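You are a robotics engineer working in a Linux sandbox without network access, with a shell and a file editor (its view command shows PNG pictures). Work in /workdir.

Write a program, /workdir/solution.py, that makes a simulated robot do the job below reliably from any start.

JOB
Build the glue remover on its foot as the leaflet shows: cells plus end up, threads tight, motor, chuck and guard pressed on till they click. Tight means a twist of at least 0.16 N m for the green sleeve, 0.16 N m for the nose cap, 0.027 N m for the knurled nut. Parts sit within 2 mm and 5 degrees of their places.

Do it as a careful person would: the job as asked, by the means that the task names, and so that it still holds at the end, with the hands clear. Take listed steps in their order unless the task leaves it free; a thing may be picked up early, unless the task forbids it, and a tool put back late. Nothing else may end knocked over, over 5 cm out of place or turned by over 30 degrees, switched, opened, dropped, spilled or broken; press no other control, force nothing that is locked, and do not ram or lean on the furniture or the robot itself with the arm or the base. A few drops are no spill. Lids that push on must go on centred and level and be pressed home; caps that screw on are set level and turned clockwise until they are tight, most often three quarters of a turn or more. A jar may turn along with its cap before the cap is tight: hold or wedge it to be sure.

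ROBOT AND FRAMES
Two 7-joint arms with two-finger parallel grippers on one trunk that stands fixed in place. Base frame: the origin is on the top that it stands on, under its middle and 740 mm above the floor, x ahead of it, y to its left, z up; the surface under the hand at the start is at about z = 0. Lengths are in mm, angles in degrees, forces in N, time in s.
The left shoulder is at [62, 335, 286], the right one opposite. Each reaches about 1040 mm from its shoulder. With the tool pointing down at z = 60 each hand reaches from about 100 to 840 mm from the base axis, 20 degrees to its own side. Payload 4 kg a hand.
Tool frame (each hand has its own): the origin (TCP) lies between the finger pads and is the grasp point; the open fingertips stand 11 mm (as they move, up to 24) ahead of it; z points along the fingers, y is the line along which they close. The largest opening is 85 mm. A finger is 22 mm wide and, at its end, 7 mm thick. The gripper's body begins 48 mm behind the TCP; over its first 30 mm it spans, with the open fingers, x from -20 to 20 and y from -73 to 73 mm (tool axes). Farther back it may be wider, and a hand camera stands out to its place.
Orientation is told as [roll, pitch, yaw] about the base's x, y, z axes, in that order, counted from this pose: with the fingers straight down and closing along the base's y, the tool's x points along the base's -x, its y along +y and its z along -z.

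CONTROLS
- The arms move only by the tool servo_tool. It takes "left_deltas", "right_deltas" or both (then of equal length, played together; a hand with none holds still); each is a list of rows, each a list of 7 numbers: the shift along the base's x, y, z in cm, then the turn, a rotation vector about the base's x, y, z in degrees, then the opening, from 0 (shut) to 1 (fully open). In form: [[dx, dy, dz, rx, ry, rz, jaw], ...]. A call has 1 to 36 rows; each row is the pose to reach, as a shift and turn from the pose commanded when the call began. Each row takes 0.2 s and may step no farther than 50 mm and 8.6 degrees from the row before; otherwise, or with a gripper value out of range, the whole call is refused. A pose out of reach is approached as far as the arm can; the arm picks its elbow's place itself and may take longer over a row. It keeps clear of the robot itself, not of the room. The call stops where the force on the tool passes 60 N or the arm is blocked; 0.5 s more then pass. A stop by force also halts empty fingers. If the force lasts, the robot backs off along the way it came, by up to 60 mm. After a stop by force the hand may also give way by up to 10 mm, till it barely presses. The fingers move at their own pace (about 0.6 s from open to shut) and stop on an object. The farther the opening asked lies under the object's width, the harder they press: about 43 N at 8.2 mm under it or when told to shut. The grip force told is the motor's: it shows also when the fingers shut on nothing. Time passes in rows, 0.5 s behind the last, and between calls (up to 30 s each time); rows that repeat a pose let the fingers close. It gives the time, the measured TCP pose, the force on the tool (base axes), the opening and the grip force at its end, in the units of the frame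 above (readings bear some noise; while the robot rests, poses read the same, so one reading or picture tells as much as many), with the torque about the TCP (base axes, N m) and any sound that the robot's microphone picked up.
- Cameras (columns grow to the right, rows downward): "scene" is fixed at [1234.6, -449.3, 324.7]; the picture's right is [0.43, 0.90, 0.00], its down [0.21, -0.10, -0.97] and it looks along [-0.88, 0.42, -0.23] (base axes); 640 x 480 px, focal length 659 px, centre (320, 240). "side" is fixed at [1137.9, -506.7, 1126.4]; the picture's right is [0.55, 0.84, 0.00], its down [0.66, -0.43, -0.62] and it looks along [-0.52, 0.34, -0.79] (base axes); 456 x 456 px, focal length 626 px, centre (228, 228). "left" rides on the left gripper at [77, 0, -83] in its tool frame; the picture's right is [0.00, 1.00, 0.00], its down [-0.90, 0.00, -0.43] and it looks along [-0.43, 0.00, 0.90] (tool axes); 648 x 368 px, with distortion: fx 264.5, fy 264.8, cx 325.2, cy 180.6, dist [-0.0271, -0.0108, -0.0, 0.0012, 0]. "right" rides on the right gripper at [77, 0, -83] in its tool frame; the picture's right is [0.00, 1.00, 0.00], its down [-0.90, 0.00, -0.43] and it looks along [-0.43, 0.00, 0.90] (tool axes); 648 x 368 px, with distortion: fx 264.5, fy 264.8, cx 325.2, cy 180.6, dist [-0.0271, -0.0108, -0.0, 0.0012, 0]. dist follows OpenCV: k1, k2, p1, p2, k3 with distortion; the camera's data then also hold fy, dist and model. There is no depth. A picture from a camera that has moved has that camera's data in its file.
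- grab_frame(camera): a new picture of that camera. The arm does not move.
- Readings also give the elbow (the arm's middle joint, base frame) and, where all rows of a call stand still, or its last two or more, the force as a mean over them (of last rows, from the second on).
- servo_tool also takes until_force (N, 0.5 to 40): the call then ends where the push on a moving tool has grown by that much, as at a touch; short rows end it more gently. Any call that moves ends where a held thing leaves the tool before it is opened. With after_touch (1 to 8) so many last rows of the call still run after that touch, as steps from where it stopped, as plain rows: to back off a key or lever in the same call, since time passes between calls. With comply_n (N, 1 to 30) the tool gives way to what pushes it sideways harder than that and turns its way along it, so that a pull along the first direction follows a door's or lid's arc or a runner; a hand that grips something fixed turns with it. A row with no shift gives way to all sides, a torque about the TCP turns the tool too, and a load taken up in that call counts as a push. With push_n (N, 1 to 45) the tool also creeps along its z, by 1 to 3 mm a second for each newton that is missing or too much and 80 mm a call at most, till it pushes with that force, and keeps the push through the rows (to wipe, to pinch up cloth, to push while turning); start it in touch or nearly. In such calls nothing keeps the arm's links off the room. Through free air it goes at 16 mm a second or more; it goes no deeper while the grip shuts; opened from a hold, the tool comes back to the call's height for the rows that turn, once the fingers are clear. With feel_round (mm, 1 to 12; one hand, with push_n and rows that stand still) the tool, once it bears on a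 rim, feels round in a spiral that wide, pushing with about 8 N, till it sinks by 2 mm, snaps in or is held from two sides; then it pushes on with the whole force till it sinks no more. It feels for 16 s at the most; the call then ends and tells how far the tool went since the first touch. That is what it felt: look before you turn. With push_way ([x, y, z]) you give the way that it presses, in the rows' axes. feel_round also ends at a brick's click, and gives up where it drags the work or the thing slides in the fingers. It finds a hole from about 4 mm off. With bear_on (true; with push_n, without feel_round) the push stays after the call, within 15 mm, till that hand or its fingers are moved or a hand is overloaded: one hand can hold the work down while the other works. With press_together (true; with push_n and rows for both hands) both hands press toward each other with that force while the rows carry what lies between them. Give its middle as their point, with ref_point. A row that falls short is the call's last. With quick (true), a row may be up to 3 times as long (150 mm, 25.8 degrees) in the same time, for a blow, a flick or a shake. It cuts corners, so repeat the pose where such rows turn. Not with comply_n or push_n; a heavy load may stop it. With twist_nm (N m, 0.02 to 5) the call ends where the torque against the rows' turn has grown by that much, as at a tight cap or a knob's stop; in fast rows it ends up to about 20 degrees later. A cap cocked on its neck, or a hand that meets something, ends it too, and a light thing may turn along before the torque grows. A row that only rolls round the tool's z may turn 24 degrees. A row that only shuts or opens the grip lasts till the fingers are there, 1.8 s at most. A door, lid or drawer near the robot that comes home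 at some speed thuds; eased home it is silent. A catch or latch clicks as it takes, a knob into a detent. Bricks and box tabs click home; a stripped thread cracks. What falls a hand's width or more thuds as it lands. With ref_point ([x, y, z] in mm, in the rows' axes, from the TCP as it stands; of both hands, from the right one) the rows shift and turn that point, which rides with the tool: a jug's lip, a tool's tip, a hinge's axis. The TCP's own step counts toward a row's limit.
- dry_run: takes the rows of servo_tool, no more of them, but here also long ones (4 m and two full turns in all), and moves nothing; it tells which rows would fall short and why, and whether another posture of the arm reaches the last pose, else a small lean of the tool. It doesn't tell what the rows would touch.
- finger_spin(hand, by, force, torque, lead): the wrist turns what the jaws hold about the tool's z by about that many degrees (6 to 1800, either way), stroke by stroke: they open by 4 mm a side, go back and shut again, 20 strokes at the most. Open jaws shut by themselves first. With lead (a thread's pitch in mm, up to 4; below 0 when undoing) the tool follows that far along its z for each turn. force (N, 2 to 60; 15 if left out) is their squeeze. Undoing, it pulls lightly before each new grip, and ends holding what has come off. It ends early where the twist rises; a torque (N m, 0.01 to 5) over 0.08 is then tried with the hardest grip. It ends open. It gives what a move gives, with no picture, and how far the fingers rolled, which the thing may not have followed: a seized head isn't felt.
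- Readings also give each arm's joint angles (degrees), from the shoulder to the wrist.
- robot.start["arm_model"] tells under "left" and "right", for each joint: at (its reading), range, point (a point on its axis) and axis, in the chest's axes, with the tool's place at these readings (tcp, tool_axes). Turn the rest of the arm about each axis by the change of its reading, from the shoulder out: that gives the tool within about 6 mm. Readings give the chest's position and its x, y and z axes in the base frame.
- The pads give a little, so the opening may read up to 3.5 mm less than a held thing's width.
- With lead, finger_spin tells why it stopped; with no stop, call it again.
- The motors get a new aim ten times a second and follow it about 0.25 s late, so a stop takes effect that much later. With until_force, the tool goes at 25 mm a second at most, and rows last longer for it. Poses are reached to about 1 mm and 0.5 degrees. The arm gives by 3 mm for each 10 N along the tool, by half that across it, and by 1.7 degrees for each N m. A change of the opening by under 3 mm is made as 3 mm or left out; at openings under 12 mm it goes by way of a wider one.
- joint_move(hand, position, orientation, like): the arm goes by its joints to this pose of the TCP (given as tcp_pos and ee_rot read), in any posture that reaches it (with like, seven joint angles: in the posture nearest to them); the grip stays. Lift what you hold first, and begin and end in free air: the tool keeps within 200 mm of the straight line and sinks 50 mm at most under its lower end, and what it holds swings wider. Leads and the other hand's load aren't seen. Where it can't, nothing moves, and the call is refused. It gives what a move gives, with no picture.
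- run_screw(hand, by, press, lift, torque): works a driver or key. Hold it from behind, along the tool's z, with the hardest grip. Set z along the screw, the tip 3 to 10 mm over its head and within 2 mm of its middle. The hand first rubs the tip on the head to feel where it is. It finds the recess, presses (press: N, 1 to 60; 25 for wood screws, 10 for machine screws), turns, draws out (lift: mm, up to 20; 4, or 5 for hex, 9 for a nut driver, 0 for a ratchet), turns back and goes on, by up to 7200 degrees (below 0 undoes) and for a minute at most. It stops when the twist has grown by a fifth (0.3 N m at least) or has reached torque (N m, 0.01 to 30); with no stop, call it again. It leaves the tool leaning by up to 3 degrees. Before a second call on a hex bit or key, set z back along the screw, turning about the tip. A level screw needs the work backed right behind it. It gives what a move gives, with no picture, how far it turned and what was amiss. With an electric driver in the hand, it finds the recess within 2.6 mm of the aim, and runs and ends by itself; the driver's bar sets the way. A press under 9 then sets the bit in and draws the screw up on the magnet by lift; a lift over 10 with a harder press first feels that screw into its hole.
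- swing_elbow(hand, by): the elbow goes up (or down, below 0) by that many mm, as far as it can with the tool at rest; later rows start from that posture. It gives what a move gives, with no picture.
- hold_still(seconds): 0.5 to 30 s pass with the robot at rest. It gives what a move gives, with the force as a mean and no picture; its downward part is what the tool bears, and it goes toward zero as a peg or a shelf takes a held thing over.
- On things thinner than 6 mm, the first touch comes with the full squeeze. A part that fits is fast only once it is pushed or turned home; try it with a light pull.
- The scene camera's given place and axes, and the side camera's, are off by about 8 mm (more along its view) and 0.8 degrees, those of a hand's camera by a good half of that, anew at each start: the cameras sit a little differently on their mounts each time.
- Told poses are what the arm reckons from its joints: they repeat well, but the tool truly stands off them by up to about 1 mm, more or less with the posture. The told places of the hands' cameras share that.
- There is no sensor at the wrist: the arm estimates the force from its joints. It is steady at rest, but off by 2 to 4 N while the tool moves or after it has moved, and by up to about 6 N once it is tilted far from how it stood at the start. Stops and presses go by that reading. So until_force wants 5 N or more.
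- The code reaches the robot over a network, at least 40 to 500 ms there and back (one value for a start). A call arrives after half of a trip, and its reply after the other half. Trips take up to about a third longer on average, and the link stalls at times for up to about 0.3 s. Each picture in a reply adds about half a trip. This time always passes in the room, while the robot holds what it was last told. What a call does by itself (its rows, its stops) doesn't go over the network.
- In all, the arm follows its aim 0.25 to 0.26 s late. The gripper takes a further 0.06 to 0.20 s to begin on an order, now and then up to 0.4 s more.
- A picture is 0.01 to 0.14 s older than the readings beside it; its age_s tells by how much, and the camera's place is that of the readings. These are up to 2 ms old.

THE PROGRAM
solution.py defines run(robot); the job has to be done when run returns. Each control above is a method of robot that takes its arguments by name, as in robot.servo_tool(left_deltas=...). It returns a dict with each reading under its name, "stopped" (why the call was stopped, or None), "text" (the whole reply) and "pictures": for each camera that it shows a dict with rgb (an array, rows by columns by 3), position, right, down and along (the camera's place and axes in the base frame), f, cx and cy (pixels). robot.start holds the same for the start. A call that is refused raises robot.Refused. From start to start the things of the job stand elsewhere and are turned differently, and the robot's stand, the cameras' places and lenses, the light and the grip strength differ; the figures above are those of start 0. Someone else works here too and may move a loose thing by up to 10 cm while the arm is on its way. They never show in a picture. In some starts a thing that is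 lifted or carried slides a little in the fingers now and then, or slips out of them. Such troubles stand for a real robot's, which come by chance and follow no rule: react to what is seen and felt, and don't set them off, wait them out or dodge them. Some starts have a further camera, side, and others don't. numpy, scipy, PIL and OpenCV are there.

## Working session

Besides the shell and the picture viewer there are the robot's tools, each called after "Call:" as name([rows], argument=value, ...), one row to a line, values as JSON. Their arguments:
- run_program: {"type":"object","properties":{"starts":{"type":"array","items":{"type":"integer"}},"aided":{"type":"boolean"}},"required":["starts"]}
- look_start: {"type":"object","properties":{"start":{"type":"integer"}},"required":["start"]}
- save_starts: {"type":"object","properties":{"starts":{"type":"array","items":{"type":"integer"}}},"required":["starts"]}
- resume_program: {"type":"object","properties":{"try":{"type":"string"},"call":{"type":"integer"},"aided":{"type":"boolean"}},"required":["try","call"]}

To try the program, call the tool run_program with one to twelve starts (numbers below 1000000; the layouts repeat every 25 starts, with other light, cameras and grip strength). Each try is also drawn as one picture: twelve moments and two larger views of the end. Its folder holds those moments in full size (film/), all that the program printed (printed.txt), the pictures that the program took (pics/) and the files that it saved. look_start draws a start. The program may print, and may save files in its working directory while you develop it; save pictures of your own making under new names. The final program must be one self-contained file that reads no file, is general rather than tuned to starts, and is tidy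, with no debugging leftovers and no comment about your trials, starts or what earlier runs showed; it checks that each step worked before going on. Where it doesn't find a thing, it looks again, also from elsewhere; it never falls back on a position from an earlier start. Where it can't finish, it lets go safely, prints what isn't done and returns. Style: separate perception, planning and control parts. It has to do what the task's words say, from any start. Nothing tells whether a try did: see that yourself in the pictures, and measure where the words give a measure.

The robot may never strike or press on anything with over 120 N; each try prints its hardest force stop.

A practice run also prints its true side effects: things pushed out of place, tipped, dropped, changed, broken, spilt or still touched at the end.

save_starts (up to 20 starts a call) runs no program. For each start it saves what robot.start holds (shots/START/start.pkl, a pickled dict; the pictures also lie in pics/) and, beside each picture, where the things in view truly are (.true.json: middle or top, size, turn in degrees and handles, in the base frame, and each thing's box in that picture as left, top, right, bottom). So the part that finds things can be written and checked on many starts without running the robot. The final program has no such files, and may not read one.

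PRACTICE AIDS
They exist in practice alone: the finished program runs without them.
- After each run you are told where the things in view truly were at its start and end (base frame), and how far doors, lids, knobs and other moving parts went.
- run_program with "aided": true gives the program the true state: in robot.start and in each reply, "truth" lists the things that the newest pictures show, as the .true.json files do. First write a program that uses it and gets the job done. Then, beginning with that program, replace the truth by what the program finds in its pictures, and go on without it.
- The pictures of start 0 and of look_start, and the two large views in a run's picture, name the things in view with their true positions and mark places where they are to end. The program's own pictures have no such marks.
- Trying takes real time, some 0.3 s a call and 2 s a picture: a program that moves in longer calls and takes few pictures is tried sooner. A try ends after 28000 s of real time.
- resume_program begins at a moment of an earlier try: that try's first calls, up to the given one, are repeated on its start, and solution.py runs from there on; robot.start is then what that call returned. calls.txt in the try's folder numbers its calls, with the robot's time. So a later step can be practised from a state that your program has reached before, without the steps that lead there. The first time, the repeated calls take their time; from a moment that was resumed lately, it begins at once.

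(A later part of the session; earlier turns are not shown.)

```bash
cd /workdir; cat src/62_grasps.py src/70_control.py
```

```text
# ======================================================================================
# Planning: how to hold a part and where to take it
# ======================================================================================

# The tool's pose in the part's frame, the part's width between the pads, and a cost.
Hold = namedtuple("Hold", "pose width cost")
# One carry. above and over are the postures from which the hand goes straight down, at either end,
# and opening gives the fingers' opening at either end.
Carry = namedtuple("Carry", "cost side grasp width opening above goal over")
# An arm that could do a move: what it has to avoid, its present posture and what choosing it costs.
Worker = namedtuple("Worker", "side obstacles posture extra")

TILTS = (0, 18, 35, 45, 56, 66, 78, 90, 105, 122, 135, 145, 162, 180)
STEEPEST_LEAN = 56
PAD_BOXES, FINGER_BOXES = [0, 4], [0, 1, 4, 5]


def lean_of(tilt, way):
    """The hand's angle to the vertical, when it is at tilt to the axis of a part that rests this way."""
    return abs(tilt - {"up": 0, "side": 90, "down": 180, "seat": 0}[way])


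def holds_at(part, tilt, flip, ways, underfoot, by_neck=False):
    """The best holds from the part's +x side, at one tilt to its axis, that keep the hand off the top
    that it rests on in these ways. underfoot is the free height under the part."""
    low, high, radius = part.neck if by_neck else (max(part.band[0], 0) if "seat" in ways else 0.5, part.band[1], part.radius)
    R, width, spared = turn(Y * tilt) @ TOOL_DOWN @ turn(Z * flip), 2 * radius, (0, low) if by_neck else part.spared
    boxes, tip = hand_boxes(width, width + 12), fingertip(width)
    ends = np.outer([min(low, part.band[0]), high], R[2])
    across, along = (a.ravel() for a in np.meshgrid(np.arange(round(ends[:, 0].min()) - 11, ends[:, 0].max() + 11),
                                                    np.arange(ends[:, 2].min(), ends[:, 2].max() + 20, 0.4) - tip))
    places = across[:, None] * R[:, 0] + along[:, None] * R[:, 2]
    room = np.full(len(places), 6.0)
    for way, free in zip(ways, (underfoot, 0.0)):
        normal, level, used = {"up": (Z, 1.0 - free, boxes), "down": (-Z, 1.0 - part.shape.high[2] - free, boxes),
                               "side": (X, min(1.0, part.radius / 4) - part.radius, boxes),
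                               "seat": (Z, part.band[0], boxes[PAD_BOXES])}[way]
        room = np.minimum(room, places @ normal + (box_corners(used) @ R.T @ normal).min() - level)
    across, along, places, room = (a[room >= 0] for a in (across, along, places, room))

    def inside_pad(start, end, length):
        z = np.arange(start + 0.25, end, 0.5)
        sideways, depth = z * R[2, 0] - across[:, None], tip - (z * R[2, 2] - along[:, None])
        return np.minimum(11 - np.abs(sideways), np.minimum(depth, length - depth)), sideways, depth

    margin, sideways, depth = inside_pad(low, high, 26)
    firm = (margin / min(2.5, 0.7 * part.radius)).clip(0, 1)
    length = firm.sum(1) * 0.5
    share = firm / (2 * length[:, None] + 1e-6)
    costs = 2.5 * (1 - np.minimum(length / min(high - low, 14), 1)) + 0.03 * np.abs((share * sideways).sum(1)) \
        + 0.02 * np.abs((share * depth).sum(1) - 8) + 0.03 * (6 - room)
    usable = length > 0.33 * min(high - low, 12)
    if spared:
        usable &= inside_pad(*spared, 90)[0].max(1) < -0.5
    if not usable.any():
        return []
    holds, bins = [], np.digitize(across, np.linspace(across[usable].min(), across[usable].max(), 6)[1:-1])
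    for k in set(bins[usable]):
        best = np.argmin(costs + 100 * ~(usable & (bins == k)))
        pose = Pose(places[best], R)
        if box_gap(np.delete(boxes, FINGER_BOXES, 0), pose.local(part.shape.points)) > 0:
            holds.append(Hold(pose, width, costs[best] + 0.8 * by_neck))
    return holds


def end_holds(part):
    """Holds by both ends, for a lying part that has no room beside it or lies crosswise far away."""
    length, holds = part.shape.high[2], []
    for lean, flip, offset in itertools.product((0, -20, 20, -40, 40), (0, 180), (0, -4, 4, -7, 7)):
        R = turn(Z * lean) @ np.array([-Y, Z, -X]).T @ turn(Z * flip)
        lowest = (offset * R[0, 0] - 11 * abs(R[0, 0]) + part.radius - 1.0) / -R[0, 2]
        if lowest > 2.5 and length < 72:
            pose = Pose(Z * length / 2 + R @ [offset, 0, min(lowest, 9.0) - fingertip(length)], R)
            holds.append(Hold(pose, length, 2.0 + abs(offset) / 8 + abs(lean) / 45 + max(0, 5 - lowest) / 3))
    return holds


def holds_for(part, ways, underfoot):
    """Holds that take a part from resting one way to resting another way, or to its seat; best first."""
    holds = end_holds(part) if ways == ("side", "side") else []
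    for tilt, flip in itertools.product(TILTS, (0, 180)):
        leans = [lean_of(tilt, way) for way in ways]
        if max(leans[0], leans[1] / (1 + (ways[1] == "seat"))) <= STEEPEST_LEAN and not (flip and tilt % 180 == 0):
            extra = tilt / 70 + 1.2 * (flip > 0) if ways[1] == "seat" else sum(leans) / 90
            for by_neck in (False, True)[:1 + (part.neck is not None and ways == ("side", "side"))]:
                holds += [hold._replace(cost=hold.cost + extra)
                          for hold in holds_at(part, tilt, flip, ways, underfoot, by_neck)]
    return sorted(holds, key=lambda hold: hold.cost)


def approaches(obstacles, poses, least_lift, load=None, elbow_room=40.0):
    """Ways to come straight down to these tool poses, as (index of the pose, raised posture, cost)."""
    chain, (p, R) = obstacles.chain, stacked(poses)
    index, q = chain.postures(poses)
    found = [(index[:0], q[:0], np.zeros(0))]
    costs = chain.awkwardness(q) if len(q) else None
    for lift in (0, least_lift / 2, least_lift, least_lift + 50, least_lift + 110):
        if not len(q):
            break
        q, reached = chain.solve(p[index] + Z * lift, R[index], q, 4)
        gap = obstacles.arm_gap(q, with_hand=False)
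        costs = costs + np.maximum(0, elbow_room - gap) / 70
        alive = reached & (chain.slack(q) > 3) & (gap > 8)
        clear = alive & (obstacles.arm_gap(q, load=load) > 12) if lift >= least_lift else alive & False
        found.append((index[clear], q[clear], costs[clear]))
        index, q, costs = (a[alive & ~clear] for a in (index, q, costs))
    return [np.concatenate([f[k] for f in found]) for k in range(3)]


def room_to_open(obstacles, tool, width):
    """The opening at which the hand fits at a pose, and a cost for how tight it is; None if it doesn't fit."""
    options = []
    for side_gap, cost in ((7.0, 0.0), (4.0, 0.3), (2.0, 1.0)):
        opening = min(width + 2 * side_gap, 85.0)
        gap = obstacles.hand_gap([tool.shifted(Z * lift) for lift in (0, 8, 20, 45)], hand_boxes(width, opening))
        if gap > 0.6:
            options.append((cost + max(0, 4 - gap) / 2.5, opening))
        if gap > 4:
            break
    return min(options, default=None)


def plan_carry(scene, part, way, goal, workers):
    """The best carry of a part to a goal pose, where it will rest this way and may be turned about the
    vertical. None if there is no carry."""
    start, things, best = scene.pose_of(part), workers[0].obstacles, None
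    ways = (way_of(start), way)
    underfoot = start(part.shape.points)[:, 2].min() - scene.ground(start(part.shape.middle))[2]
    rolls = np.array([180] if ways[0] == "side" else range(0, 360, 15 if part.keyed else 30))
    yaws = np.arange(0, 360, 15 if part.keyed else 30)
    drop = scene.tower_top(part) + 25 - part.heights.lodged if way == "seat" else 60
    for hold in holds_for(part, ways, underfoot if underfoot > 3 else 0.0):
        if best is not None and best.cost < hold.cost + 1.6:
            break
        grasps = [upright((0, 0, 0), roll) @ hold.pose for roll in rolls]
        picks = [(k, room) for k, grasp in enumerate(grasps) if (room := room_to_open(things, start @ grasp, hold.width))]
        if not picks:
            continue
        rest = goal @ upright((0, 0, 0), 180 * (way == "side"))
        goals = [rest.turned(turn(Z * yaw), rest(Z * part.height / 2)) for yaw in yaws]
        places = [(k, room) for k, pose in enumerate(goals) if (room := room_to_open(things, pose @ hold.pose, hold.width))]
        load = np.r_[hold.pose.local(part.shape.middle), part.shape.reach]
        for side, obstacles, q_now, extra in workers if places else ():
            if best is not None and best.cost < hold.cost + extra + 1.0:
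                continue
            i, above, pick_costs = approaches(obstacles, [start @ grasps[k] for k, _ in picks], 60, load)
            if not len(i):
                continue
            j, over, place_costs = approaches(obstacles, [goals[k] @ hold.pose for k, _ in places], drop, load)
            if not len(j):
                continue
            (pick, pick_room), (place, place_room) = (map(np.array, zip(*found)) for found in (picks, places))
            costs = (pick_costs + pick_room[i, 0] + travel(above, q_now) / 2)[:, None] + place_costs \
                + place_room[j, 0] + travel(above[:, None], over) + hold.cost + extra
            if part.keyed and way == "seat":
                costs[(rolls[pick[i], None] - yaws[place[j]]) % 180 != 0] = np.inf
            a, b = np.unravel_index(costs.argmin(), costs.shape)
            if costs[a, b] < (best.cost if best else 50):
                roll = upright((0, 0, 0), -rolls[pick[i[a]]])
                best = Carry(costs[a, b], side, grasps[pick[i[a]]], hold.width,
                             (pick_room[i[a], 1], place_room[j[b], 1]), above[a], goals[place[j[b]]] @ roll, over[b])
    return best


def plan_stand(poses, lift, workers, elbow_room):
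    """The best way down to one of these tool poses, as (side, index of the pose, raised posture), or None."""
    options = []
    for side, obstacles, q_now, extra in workers:
        index, raised, costs = approaches(obstacles, poses, lift, elbow_room=elbow_room)
        costs = costs + travel(raised, q_now) / 2 + np.abs(raised[:, 6]) / 250 + extra
        options += [(costs[k], side, index[k], raised[k]) for k in np.argsort(costs)[:1]]
    return min(options, key=lambda option: option[0])[1:] if options else None


def free_spots(scene, obstacles, count=2):
    """Roomy places on the table that an arm reaches easily, best first."""
    spots = plan_grid(scene.foot, (-450, -290), (450, 170))[::10, ::10].reshape(-1, 3) * [1, 1, 0] + Z * MAT_TOP
    fixed = np.vstack([obstacles.points, Obstacles.MAST[:2, :3], [pose.p for _, pose in scene.posts]])
    room = cKDTree(fixed[:, :2]).query(spots[:, :2])[0]
    costs = np.maximum(0, 130 - room) / 40 + np.abs(norm((spots - obstacles.chain.shoulder)[:, :2]) - 470) / 150 \
        + norm(spots - scene.foot.p) / 500 + 100 * (room < 60) + 100 * (spots[:, 0] < 180)
    chosen = []
    for _ in range(count):
        if costs.min() < 50:
            chosen.append(spots[costs.argmin()])
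            costs += 100 * (norm(spots - chosen[-1]) < 130)
    return chosen


def plan_set_down(scene, part, workers):
    """The best carry of a part to a free spot, or None."""
    ways = {"up": ["up"], "side": ["side", "up"], "down": ["side"] * part.rolls}[way_of(scene.pose_of(part))]
    for way in ways:
        carries = [plan_carry(scene, part, way, part.resting(way, spot), [worker])
                   for worker in workers for spot in free_spots(scene, worker.obstacles)]
        if any(carries):
            return min(filter(None, carries), key=lambda carry: carry.cost)
    return None


def plan_toward_seat(scene, part, workers, patient):
    """The next carry of a part: to its seat, or first to a handier spot if that is needed or, when
    patient, clearly easier. Gives the carry and whether it ends at the seat."""
    direct = plan_carry(scene, part, "seat", scene.seat(part, part.heights.lodged), workers)
    if direct and (direct.cost < 5.5 or not patient):
        return direct, True
    detour = plan_set_down(scene, part, workers)
    if direct and (detour is None or direct.cost < detour.cost + 1.5):
        return direct, True
    return detour, False
# ======================================================================================
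# Control: one arm with its hand and camera
# ======================================================================================

class Setback(Exception):
    """A step didn't work; it may be tried again."""


class Arm:
    OPEN = 85.0

    def __init__(self, robot, side):
        self.robot, self.side = robot, side
        self.chain, self.snapped = Chain(robot.start, side), False
        self._read(robot.start)
        self.aim, self.opening = self.pose, min(self.width, self.OPEN)
        first = View(robot.start["pictures"][side])
        self.told_camera, self.mat = self.pose.inv() @ first.told, first.mat
        self.mount, self.foot = Pose(), None

    def _read(self, reply):
        def reading(name):
            return np.array(reply[self.side + "_" + name], float)

        self.reply = reply
        self.pose = Pose(reading("tcp_pos"),
                         Rotation.from_euler("xyz", reading("ee_rot"), degrees=True).as_matrix() @ TOOL_DOWN)
        self.q, self.force, self.width = reading("joint angles"), reading("wrist_force"), float(reading("grip_width"))
        self.snapped |= any(sound in str(reply.get("heard")) for sound in ("snap", "click"))

    @property
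    def camera(self):
        """The camera's pose in the tool frame."""
        return self.told_camera @ self.mount

    def said(self, word):
        return word in self.reply["text"]

    def view_of(self, picture):
        view = View(picture, self.mount, width=self.width, mat=self.mat)
        view.tool = view.told @ self.told_camera.inv()
        return view

    def look(self):
        return self.view_of(self.robot.grab_frame(camera=self.side)["pictures"][self.side])

    def play(self, poses, opening=None, **options):
        """Send these poses as rows. Returns why the arm stopped early, or None."""
        self.opening = self.opening if opening is None else float(np.clip(opening, 0, self.OPEN))
        for first in range(0, len(poses), 36):
            batch = poses[first:first + 36]
            rows = [[*map(float, (pose.p - self.aim.p) / 10), *map(float, rotvec(pose.R @ self.aim.R.T)),
                     self.opening / self.OPEN] for pose in batch]
            self._read(self.robot.servo_tool(**{self.side + "_deltas": rows}, **options))
            stopped = self.reply["stopped"] or ("out of reach" if self.said("out of reach") else None)
            if self.said("lies on the row's line"):
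                way = [self.aim, *batch]
                self.aim = min((a.toward(b, share) for a, b in zip(way, batch) for share in np.linspace(0, 1, 11)),
                               key=lambda pose: sum(pose.gap(self.pose)))
            else:
                self.aim = self.pose if stopped or "push_n" in options else batch[-1]
            if stopped:
                return stopped
        return None

    def move(self, *goals, step=30.0, turn_step=6.0, rest=0, opening=None, **options):
        """Go through the goals in straight lines, then rest for some rows."""
        poses, last = [], self.aim
        for goal in goals:
            distance, angle = last.gap(goal)
            count = int(max(1, np.ceil(distance / step), np.ceil(angle / turn_step)))
            poses += [last.toward(goal, (k + 1) / count) for k in range(count)]
            last = goal
        return self.play(poses + [last] * rest, opening, **options)

    def grip(self, opening):
        self.play([self.aim] * 3, opening)
        return self.width

    def sink(self, depth, step, force):
        """Go straight down, in rows of this length, until the tool touches. Tells whether it did."""
        return self.move(self.aim.shifted(-Z * depth), step=step, until_force=force) is not None

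    def align(self, point, target):
        """Correct the aim until a point in the tool frame stands over the target."""
        for _ in range(3):
            miss = (target - self.pose(point)) * [1, 1, 0]
            if norm(miss) < 0.35:
                break
            self.play([self.aim.shifted(0.8 * miss)] * 2)

    def push(self, force, poses=None, **options):
        """Press straight down with a force, while going through these poses."""
        self.play(poses or [self.aim] * 6, push_n=float(np.clip(force, 2, 45)), push_way=[0, 0, -1], **options)

    def spin(self, by, thread):
        """Turn what is between the fingers. Gives how far they rolled and whether it is tight."""
        self._read(self.robot.finger_spin(hand=self.side, by=by, force=thread.squeeze, torque=thread.torque,
                                          lead=float(np.copysign(thread.pitch, by))))
        self.aim, self.opening = self.pose, min(self.width, self.OPEN)
        return float(self.reply.get("fingers rolled", 0.0)), "torque asked" in str(self.reply["stopped"])

    def joint_move(self, q):
        pose = self.chain.pose(q)
        self._read(self.robot.joint_move(hand=self.side, position=pose.p.tolist(),
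                                         orientation=angles_of(pose.R @ TOOL_DOWN), like=q.tolist()))
        self.aim = self.pose if self.reply["stopped"] else pose
        if self.reply["stopped"]:
            raise Setback("the %s arm was stopped on its way: %s" % (self.side, self.reply["stopped"]))

    def follow(self, route):
        """Go through postures, in joint moves short enough for the tool to stay near their chord."""
        route = list(route)
        while route:
            p = self.chain.forward(np.linspace(self.q, route[0], 13))[0]
            bows = norm(p - np.linspace(p[0], p[-1], 13)).max() > 110 or p[:, 2].min() < p[[0, -1], 2].min() - 25
            try:
                if not bows:
                    self.joint_move(route[0])
                    route.pop(0)
                    continue
            except self.robot.Refused as refusal:
                if np.abs(route[0] - self.q).max() < 8:
                    raise Setback("a joint move of the %s arm was refused: %s" % (self.side, refusal))
            route.insert(0, (self.q + route[0]) / 2)
```

```bash
cd /workdir; cat src/80_looking.py; cat src/85_handling.py
```

```text
# ======================================================================================
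# Control: both arms, getting about and looking
# ======================================================================================

class Crew:
    """The two arms. One works at a time, while the other is parked."""

    SURVEY = [(-280, -130), (0, -130), (280, -130), (280, 110), (0, 110), (-280, 110)]
    OUTSKIRTS = [(x, y) for x in (-520, -330, -110, 110, 330, 520) for y in (-260, -30, 200)]

    def __init__(self, robot):
        self.arms = {side: Arm(robot, side) for side in ("left", "right")}
        views = [self.arms[name].view_of(picture) if name in self.arms else View(picture)
                 for name, picture in robot.start["pictures"].items()]
        self.scene = Scene(*self._spot_foot(views), [arm.chain.shoulder for arm in self.arms.values()])
        self.parking = {arm: parking_posture(arm.chain, self.scene.walls()) for arm in self.arms.values()}
        self.arm = self.main = max(self.arms.values(), key=self._elbow_room)

    def _spot_foot(self, views):
        """Search these views for the foot, and more from above if need be. Gives all views and its pose."""
        grid, more = plan_grid(Pose(), (100, -450), (900, 450)), self._look_round()
        fits = [search_foot(view, grid) for view in views]
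        while max(score for score, _ in fits) < 0.48 and (view := next(more, None)):
            views.append(view)
            fits.append(search_foot(view, grid))
        score, foot = max(fits, key=lambda fit: fit[0])
        if score < 0.35:
            raise Setback("the foot is not in sight")
        return views, foot

    def _look_round(self):
        """Pictures to all sides from the raised hands."""
        for arm in self.arms.values():
            arm.move(arm.aim.shifted(Z * max(420 - arm.aim.p[2], 0)))
            for roll in np.sign(arm.q[6]) * np.array([135, 45, -45, -135]):
                arm.joint_move(np.r_[arm.q[:6], roll])
                yield arm.look()

    def _elbow_room(self, arm):
        normal, offset = self.scene.walls()[0]
        shoulder = arm.chain.shoulder
        return min(offset - normal @ shoulder, 400) - abs(norm((self.scene.foot.p - shoulder)[:2]) - 470)

    def other(self, arm):
        return self.arms["left" if arm.side == "right" else "right"]

    # ---- getting about

    def obstacles(self, arm, but=None, parked=True):
        other = self.other(arm)
        points = [pose(shape.points) for shape, pose in self.scene.things(but)]
        if not self.scene.loose and self.scene.block is None:
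            points.append(plan_grid(self.scene.foot, (-400, -300), (400, 300))[::8, ::8].reshape(-1, 3) + Z * 50)
        return Obstacles(arm.chain, self.scene.walls(), balls_of(other.chain, self.parking[other] if parked else other.q),
                         np.vstack(points))

    def workers(self, but=None):
        """Both arms as the planner needs them; a change of arms costs extra."""
        return [Worker(arm.side, self.obstacles(arm, but), arm.q, 1.5 * (arm is not self.main) + 0.5 * (arm is not self.arm))
                for arm in (self.main, self.other(self.main))]

    def rise(self, load=None):
        """Lift the hand straight up until it is clear of the things."""
        arm, obstacles = self.arm, self.obstacles(self.arm)
        for _ in range(6):
            if obstacles.arm_gap(arm.q, load=load)[0] >= min(5.0, obstacles.arm_gap(arm.q, with_hand=False)[0]):
                break
            arm.move(arm.aim.shifted(Z * 35), step=12)

    def go(self, postures, load=None):
        """Move to the first of these postures that there is a way to."""
        self.rise(load)
        obstacles = self.obstacles(self.arm, parked=False)
        for q in postures[:5]:
            route = obstacles.route(self.arm.q, q, load)
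            if route is not None:
                return self.arm.follow(route)
        raise Setback("the %s arm finds no way there" % self.arm.side)

    def park(self, arm):
        if np.abs(arm.q - self.parking[arm])[:6].max() > 8:
            working, self.arm = self.arm, arm
            self.go([np.r_[self.parking[arm][:6], arm.q[6].clip(-120, 120)]])
            self.arm = working

    def use(self, side):
        """Make this the working arm, and give it."""
        arm = self.arms[side]
        self.park(self.other(arm))
        self.arm = arm
        if arm.foot is None:
            self.calibrate(arm)
        self.scene.rebase(arm.foot)
        return arm

    # ---- looking

    def view_options(self, arm, target, distance, slant, earlier=(), but=None, along=None):
        """Ranked postures for a clear view of the target, unlike the earlier ones, best along a line."""
        options = []
        for stretch in (1.0, 1.25, 1.6):
            poses, directions = viewpoints(arm.camera, target, distance * stretch)
            costs = np.abs(np.degrees(np.arccos(-directions[:, 2].clip(-1, 1))) - slant) / 30 + 3 * (stretch - 1)
            for view in earlier:
                before = unit(target - view.camera.p)
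                costs += 3 * np.maximum(0, 1 - norm(directions - before) / 0.75)
                if but is not None and but.radius < 3 and along is None:
                    costs += 2.5 * np.abs(unit(directions[:, :2]) @ unit(before[:2]))
            if along is not None:
                costs += 2 * np.maximum(0, 0.5 - np.abs(directions @ along))
            sight = target - directions[:, None] * np.linspace(12, distance, 30)[:, None]
            for shape, pose in self.scene.things(but):
                costs += 4 * shape.contains(pose.local(sight)).any(1)
            options += rated_postures(self.obstacles(arm), arm.q, poses, costs)
            if options and min(cost for cost, _ in options) < 2.5:
                break
        return sorted(options, key=lambda option: option[0])

    def observe(self, *aim, **details):
        """A picture as view_options describes it, by the working arm if that can get a good one."""
        options = self.view_options(self.arm, *aim, **details)
        if self.arm.foot is not None and (not options or options[0][0] > 4):
            other = self.other(self.arm)
            others = self.view_options(other, *aim, **details)
            if others and (not options or others[0][0] + (0.5 if other is self.main else 2.5) < options[0][0]):
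                self.use(other.side)
                options = self.view_options(self.arm, *aim, **details)
        if self.arm.opening < 60:
            self.rise()
            self.arm.grip(Arm.OPEN)
        self.go([q for _, q in options])
        return self.arm.look()

    def calibrate(self, arm):
        """Learn how the camera sits on the hand and where the foot is, from the foot's screws."""
        scene, views, sightings = self.scene, [], []
        for count, (distance, slant) in enumerate([(300, 0), (185, 25), (185, 25), (185, 25), (185, 42), (185, 25)] * 2):
            view = self.observe(scene.foot(Z * 32), distance, slant, views[1:][-2:])
            views.append(view)
            tower = scene.tower()[1:]
            score, seen = fit_foot_freely(view, scene.foot, tower)
            if score < 0.4:
                continue
            sightings += [(view, index, pixel) for index, pixel in screw_pixels(view, seen, tower)]
            if len(sightings) >= 3:
                arm.mount, foot, miss = solve_mount(sightings, scene.foot)
                view.camera = view.told @ arm.mount
                if self.other(arm).foot is None:
                    scene.foot = foot
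                if count >= 5 and len(sightings) >= 18 and miss < 0.6:
                    arm.foot = foot
                    return
        raise Setback("the %s camera could not be checked against the foot" % arm.side)

    def overviews(self, places, distance, slant):
        """Pictures of these places on the table, as far as the arms can get them."""
        for place in places:
            try:
                yield place, self.observe(place, distance, slant)
            except Setback as setback:
                print("No picture of one place:", setback)

    def survey(self):
        """Look over the whole table."""
        scene = self.scene
        views = [view for _, view in self.overviews([scene.foot([x, y, 0]) for x, y in self.SURVEY], 330, 0)]
        score, leaflet = search_leaflet(views, scene.foot)
        if score > 0.7:
            scene.leaflet = leaflet
        scene.update(views, scene.whole_grid())

    def examine(self, part):
        """Look closely at a loose part, until its pose is sure. Tells whether it was there."""
        scene, views = self.scene, []
        for _ in range(7):
            believed = scene.loose[part]
            target, along = believed(part.shape.middle), believed.axis if way_of(believed) == "side" else None
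            views.append(self.observe(target, 165, 25 if along is None and len(views) < 2 else 42, views, part, along))
            if len(views) < 2:
                continue
            scene.forget(part)
            if scene.search(part, views, scene.grid_round(target, 70), believed) > scene.SURE:
                if scene.tell_ends(part, views) > 0.06 or len(views) >= 4:
                    scene.update(views, scene.grid_round(target, 150))
                    scene.sharpen_round(part, views)
                    return part in scene.loose
            elif part not in scene.loose or len(views) >= 3:
                scene.rule_out(part, believed)
                if scene.search(part, views[-1:], scene.grid_round(target, 150)) < scene.SURE:
                    break
                views = views[-1:]
        scene.forget(part)
        return False

    def find(self, part):
        """Find a loose part and take its exact pose; search the table if it isn't where it was."""
        scene = self.scene
        if part in scene.loose and self.examine(part):
            return
        last = scene.last_seen.get(part, scene.foot.p) * [1, 1, 0]
        for places, distance, slant in (([last], 300, 0),
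                                        ([scene.foot([x, y, 0]) for x, y in self.SURVEY], 300, 0),
                                        ([scene.foot([x, y, 0]) for x, y in self.OUTSKIRTS], 230, 25)):
            for place, view in self.overviews(sorted(places, key=lambda p: norm(p - last)), distance, slant):
                scene.update([view], scene.grid_round(place, distance))
                if part in scene.loose and self.examine(part):
                    return
        scene.ruled_out.clear()
        raise Setback("the %s is nowhere to be seen" % part.name)

    def inspect(self, part):
        """Measure a part on the tower from two sides, and forget it if it isn't there."""
        scene, views, heights = self.scene, [], part.heights
        for _ in range(4):
            target = scene.built[part](Z * max(part.height - 15, part.height / 2))
            view = self.observe(target, 150 + part.shape.reach, 42, views, part)
            view.camera = view.camera.shifted(-scene.misplacement(view, part, [(part.shape, scene.built[part])]))
            views.append(view)
            if len(views) >= 2:
                score, pose = scene.measure(part, views, np.arange(heights.seat, heights.caught + 3, 2.5))
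                if score > (0.1 if part.radius < 3 else 0.25):
                    scene.built[part] = pose
                    return True
        scene.forget(part)
        return False
# ======================================================================================
# Control: taking, placing and fastening parts
# ======================================================================================

class Fitter:
    """Handles one part at a time with the crew's working arm."""

    def __init__(self, crew):
        self.crew, self.scene = crew, crew.scene
        self.part = self.held = self.carry = self.origin = None

    @property
    def arm(self):
        return self.crew.arm

    @property
    def load(self):
        return np.r_[self.held(self.part.shape.middle), self.part.shape.reach]

    def _grips(self, width):
        return max(width - 4.0, 1.0) < self.arm.width < width + 2.0

    def _approach(self, tool):
        """Move down to a pose in free air."""
        stopped = self.arm.move(tool, step=5, until_force=9)
        if stopped and norm(self.arm.pose.p - tool.p) > 3:
            raise Setback("the hand was stopped on its way down: %s" % stopped)

    def take(self, part, carry):
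        """Pick a part up as planned, and learn how it sits in the fingers."""
        arm, scene = self.crew.use(carry.side), self.scene
        self.crew.go([carry.above])
        arm.grip(carry.opening[0])
        pose = scene.pose_of(part)
        others = scene.near(pose.p, part)
        self._approach((pose @ carry.grasp).shifted(Z * 22))
        view, wobble = arm.look(), 1.0 * (part.stand is not None)
        freedom = [0.15 if part.radius < 3 else 1.0, 1.2, 0.2, wobble, 0, 1.0 * (way_of(pose) == "side")]
        pose = refine([view], part.shape, pose, freedom, level_axes(view.tool), others)
        if rating([view], part.shape, pose, others) < (0.05 if part.radius < 3 else 0.17):
            raise Setback("the %s is no longer where it was" % part.name)
        tool = pose @ carry.grasp
        if carry.opening[0] < carry.width + 10:
            arm.move(tool.shifted(Z * 18))
            arm.align(np.zeros(3), tool.p)
            tool = arm.aim.shifted(Z * (tool.p - arm.pose.p)[2])
        if arm.move(tool, step=3, until_force=7):
            if arm.pose.p[2] > tool.p[2] + 2.0:
                raise Setback("the fingers met something above the %s" % part.name)
            arm.move(arm.aim.shifted(Z * 0.7))
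        arm.grip(0)
        if not self._grips(carry.width):
            arm.grip(carry.opening[0])
            raise Setback("the fingers shut to %.1f mm on the %s" % (arm.width, part.name))
        self.part, self.carry, self.origin = part, carry, (pose, part in scene.built)
        self.held = fit_gripped(arm.look(), part, pose, others)
        scene.forget(part)
        arm.move(arm.aim.shifted(Z * 8), step=2)
        arm.move(arm.aim.shifted(Z * (arm.chain.pose(carry.above).p - arm.aim.p)[2]), step=12)
        self._check_hold()

    def _check_hold(self, view=None):
        """Make sure that the part is still in the fingers, and with a picture, where."""
        if not self._grips(self.carry.width):
            part, self.part = self.part, None
            self.scene.last_seen[part] = self.arm.pose.p
            raise Setback("the %s slipped out of the fingers" % part.name)
        if view is not None:
            self.held = fit_held(view, self.part, self.held)

    def _let_go(self, opening):
        part, self.part = self.part, None
        self.arm.grip(opening)
        self.arm.move(self.arm.aim.shifted(Z * 30), step=6)
        return part

    def set_down(self, pose, over, opening, on_tower=False):
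        """Put the held part down at a pose, coming from the posture over."""
        arm, part = self.arm, self.part
        self.crew.go([over], self.load)
        self._check_hold(arm.look())
        self._approach((pose @ self.held.inv()).shifted(Z * 5))
        arm.sink(9, 1.0, 5)
        self._check_hold()
        placed = pose.shifted((arm.pose(self.held.p) - pose.p) * [1, 1, 0])
        self._let_go(opening)
        (self.scene.built if on_tower else self.scene.loose)[part] = placed

    def insert(self):
        """Bring the held part to its seat, feel it in and let go."""
        arm, scene, part, carry, heights = self.arm, self.scene, self.part, self.carry, self.part.heights
        turned = upright((0, 0, 0), carry.goal.yaw - scene.seat(part, 0).yaw)
        top = scene.tower_top()
        self.crew.go([carry.over], self.load)
        arm.snapped = False
        for _ in range(4):
            self._check_hold()
            arm.move(scene.seat(part, top + 22) @ turned @ self.held.inv(), step=8, rest=1)
            view = arm.look()
            self._check_hold(view)
            error = scene.misplacement(view, others=[(part.shape, view.tool @ self.held)])
            seat = (scene.seat(part, heights.lodged) @ turned).shifted(error)
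            if self.crew.obstacles(arm).hand_gap([seat.shifted(Z * 2 - error) @ self.held.inv()],
                                                 hand_boxes(carry.width, carry.width)) <= 0:
                raise Setback("the %s has slid too far in the fingers" % part.name)
            self._approach(seat.shifted(Z * (top + 4 - heights.lodged)) @ self.held.inv())
            if self._feel_in(seat):
                self._let_go(carry.opening[1])
                scene.built[part] = scene.seat(part, heights.lodged) @ turned
                return
        raise Setback("the %s doesn't go in" % part.name)

    def _feel_in(self, seat):
        """Lower the held part along its seat's axis, past whatever it catches on. Tells whether it got in."""
        arm, part, heights = self.arm, self.part, self.part.heights

        def height():
            self._check_hold()
            return arm.pose(self.held.p)[2] - seat.p[2] + heights.lodged

        if height() > heights.entry + 7:
            arm.align(self.held.p, seat.p)
            arm.sink(height() - heights.entry - 3, 4.0, 6)
        arm.align(self.held.p, seat.p)
        rest_force = arm.force[2]
        for _ in range(6):
            arm.sink(height() - heights.seat + 3, 1.0 if height() < heights.seat + 22 else 2.0, 6)
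            touched = height()
            arm.push(rest_force + 8)
            if part.keyed and height() > max(heights.caught, touched - 1.5):
                about = arm.pose(self.held.p)
                arm.push(rest_force + 7, [arm.aim.turned(turn(Z * angle), about) for angle in (2, 4, 2, 0, -2, -4, -2, 0, 0)])
            if height() > max(heights.caught, touched - 1.5):
                arm.push(rest_force + 9, feel_round=2.5)
            if height() < heights.caught:
                return True
            if height() > touched - 1.5:
                break
        arm.move(arm.aim.shifted(Z * (self.scene.tower_top() + 8 - height())), step=3)
        return False

    def recover(self):
        """After a setback: put back what the hand holds, and clear the hand."""
        if self.part is not None:
            try:
                self._check_hold()
                self.set_down(self.origin[0], self.carry.above, self.carry.opening[0], self.origin[1])
            except Setback as setback:
                print("While putting a part back:", setback)
        if self.part is not None:
            self.arm.sink(400, 5.0, 6)
            self.scene.last_seen[self._let_go(self.carry.opening[0])] = self.arm.pose.p
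        self.crew.rise()

    def _stand_over(self, part, tips, width, opening, elbow_room):
        """Bring the upright hand to a built part, the fingertips at a height on it. Gives the tool's pose there."""
        scene, pose = self.scene, self.scene.built[part]
        p = pose(Z * tips) + Z * fingertip(width)
        poses = [Pose(p, turn(Z * yaw) @ TOOL_DOWN) for yaw in range(0, 360, 30)]
        choice = plan_stand(poses, scene.tower_top() + 30 - p[2] + fingertip(width), self.crew.workers(), elbow_room)
        if choice is None:
            raise Setback("no arm reaches the %s from above" % part.name)
        side, index, posture = choice
        arm = self.crew.use(side)
        self.crew.go([posture])
        arm.grip(opening)
        tool = Pose(scene.built[part](Z * tips) + Z * fingertip(width), poses[index].R)
        tool = tool.shifted(scene.misplacement(arm.look()))
        self._approach(tool.shifted(Z * 5))
        arm.align(np.zeros(3), tool.p)
        return tool

    def click(self, part):
        """Press on a built part with the fingertips, ever harder, until it snaps in."""
        height, opening = part.fastening
        if self.arm.snapped:
            return
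        tool = self._stand_over(part, height, opening, opening, 40)
        arm, path = self.arm, []
        arm.snapped, rest_force = False, arm.force[2]
        if not arm.sink(12, 1.0, 5) and not arm.snapped:
            raise Setback("the fingertips didn't meet the %s" % part.name)
        while not arm.snapped and arm.force[2] - rest_force < 50 and len(path) < 24:
            path.append(arm.aim)
            if arm.play([arm.aim.shifted((tool.p - arm.pose.p) * [0.7, 0.7, 0] - Z * 2.0)] * 3):
                break
        arm.play(path[::-2] + [tool.shifted(Z * lift) for lift in (4, 15, 30)])

    def screw(self, part):
        """Run a built part down its thread and tighten it. Tells whether the torque was reached."""
        thread = part.fastening
        tool = self._stand_over(part, thread.tips, 2 * part.radius, 2 * part.radius + 12, 90)
        arm, stops = self.arm, 0
        arm.sink(arm.pose.p[2] - tool.p[2], 2.0, 8)
        for _ in range(6):
            _, tight = arm.spin(540, thread)
            stops = stops + 1 if tight else 0
            if stops == 2:
                break
        arm.move(arm.aim.shifted(Z * 30), step=6)
        return stops == 2
```

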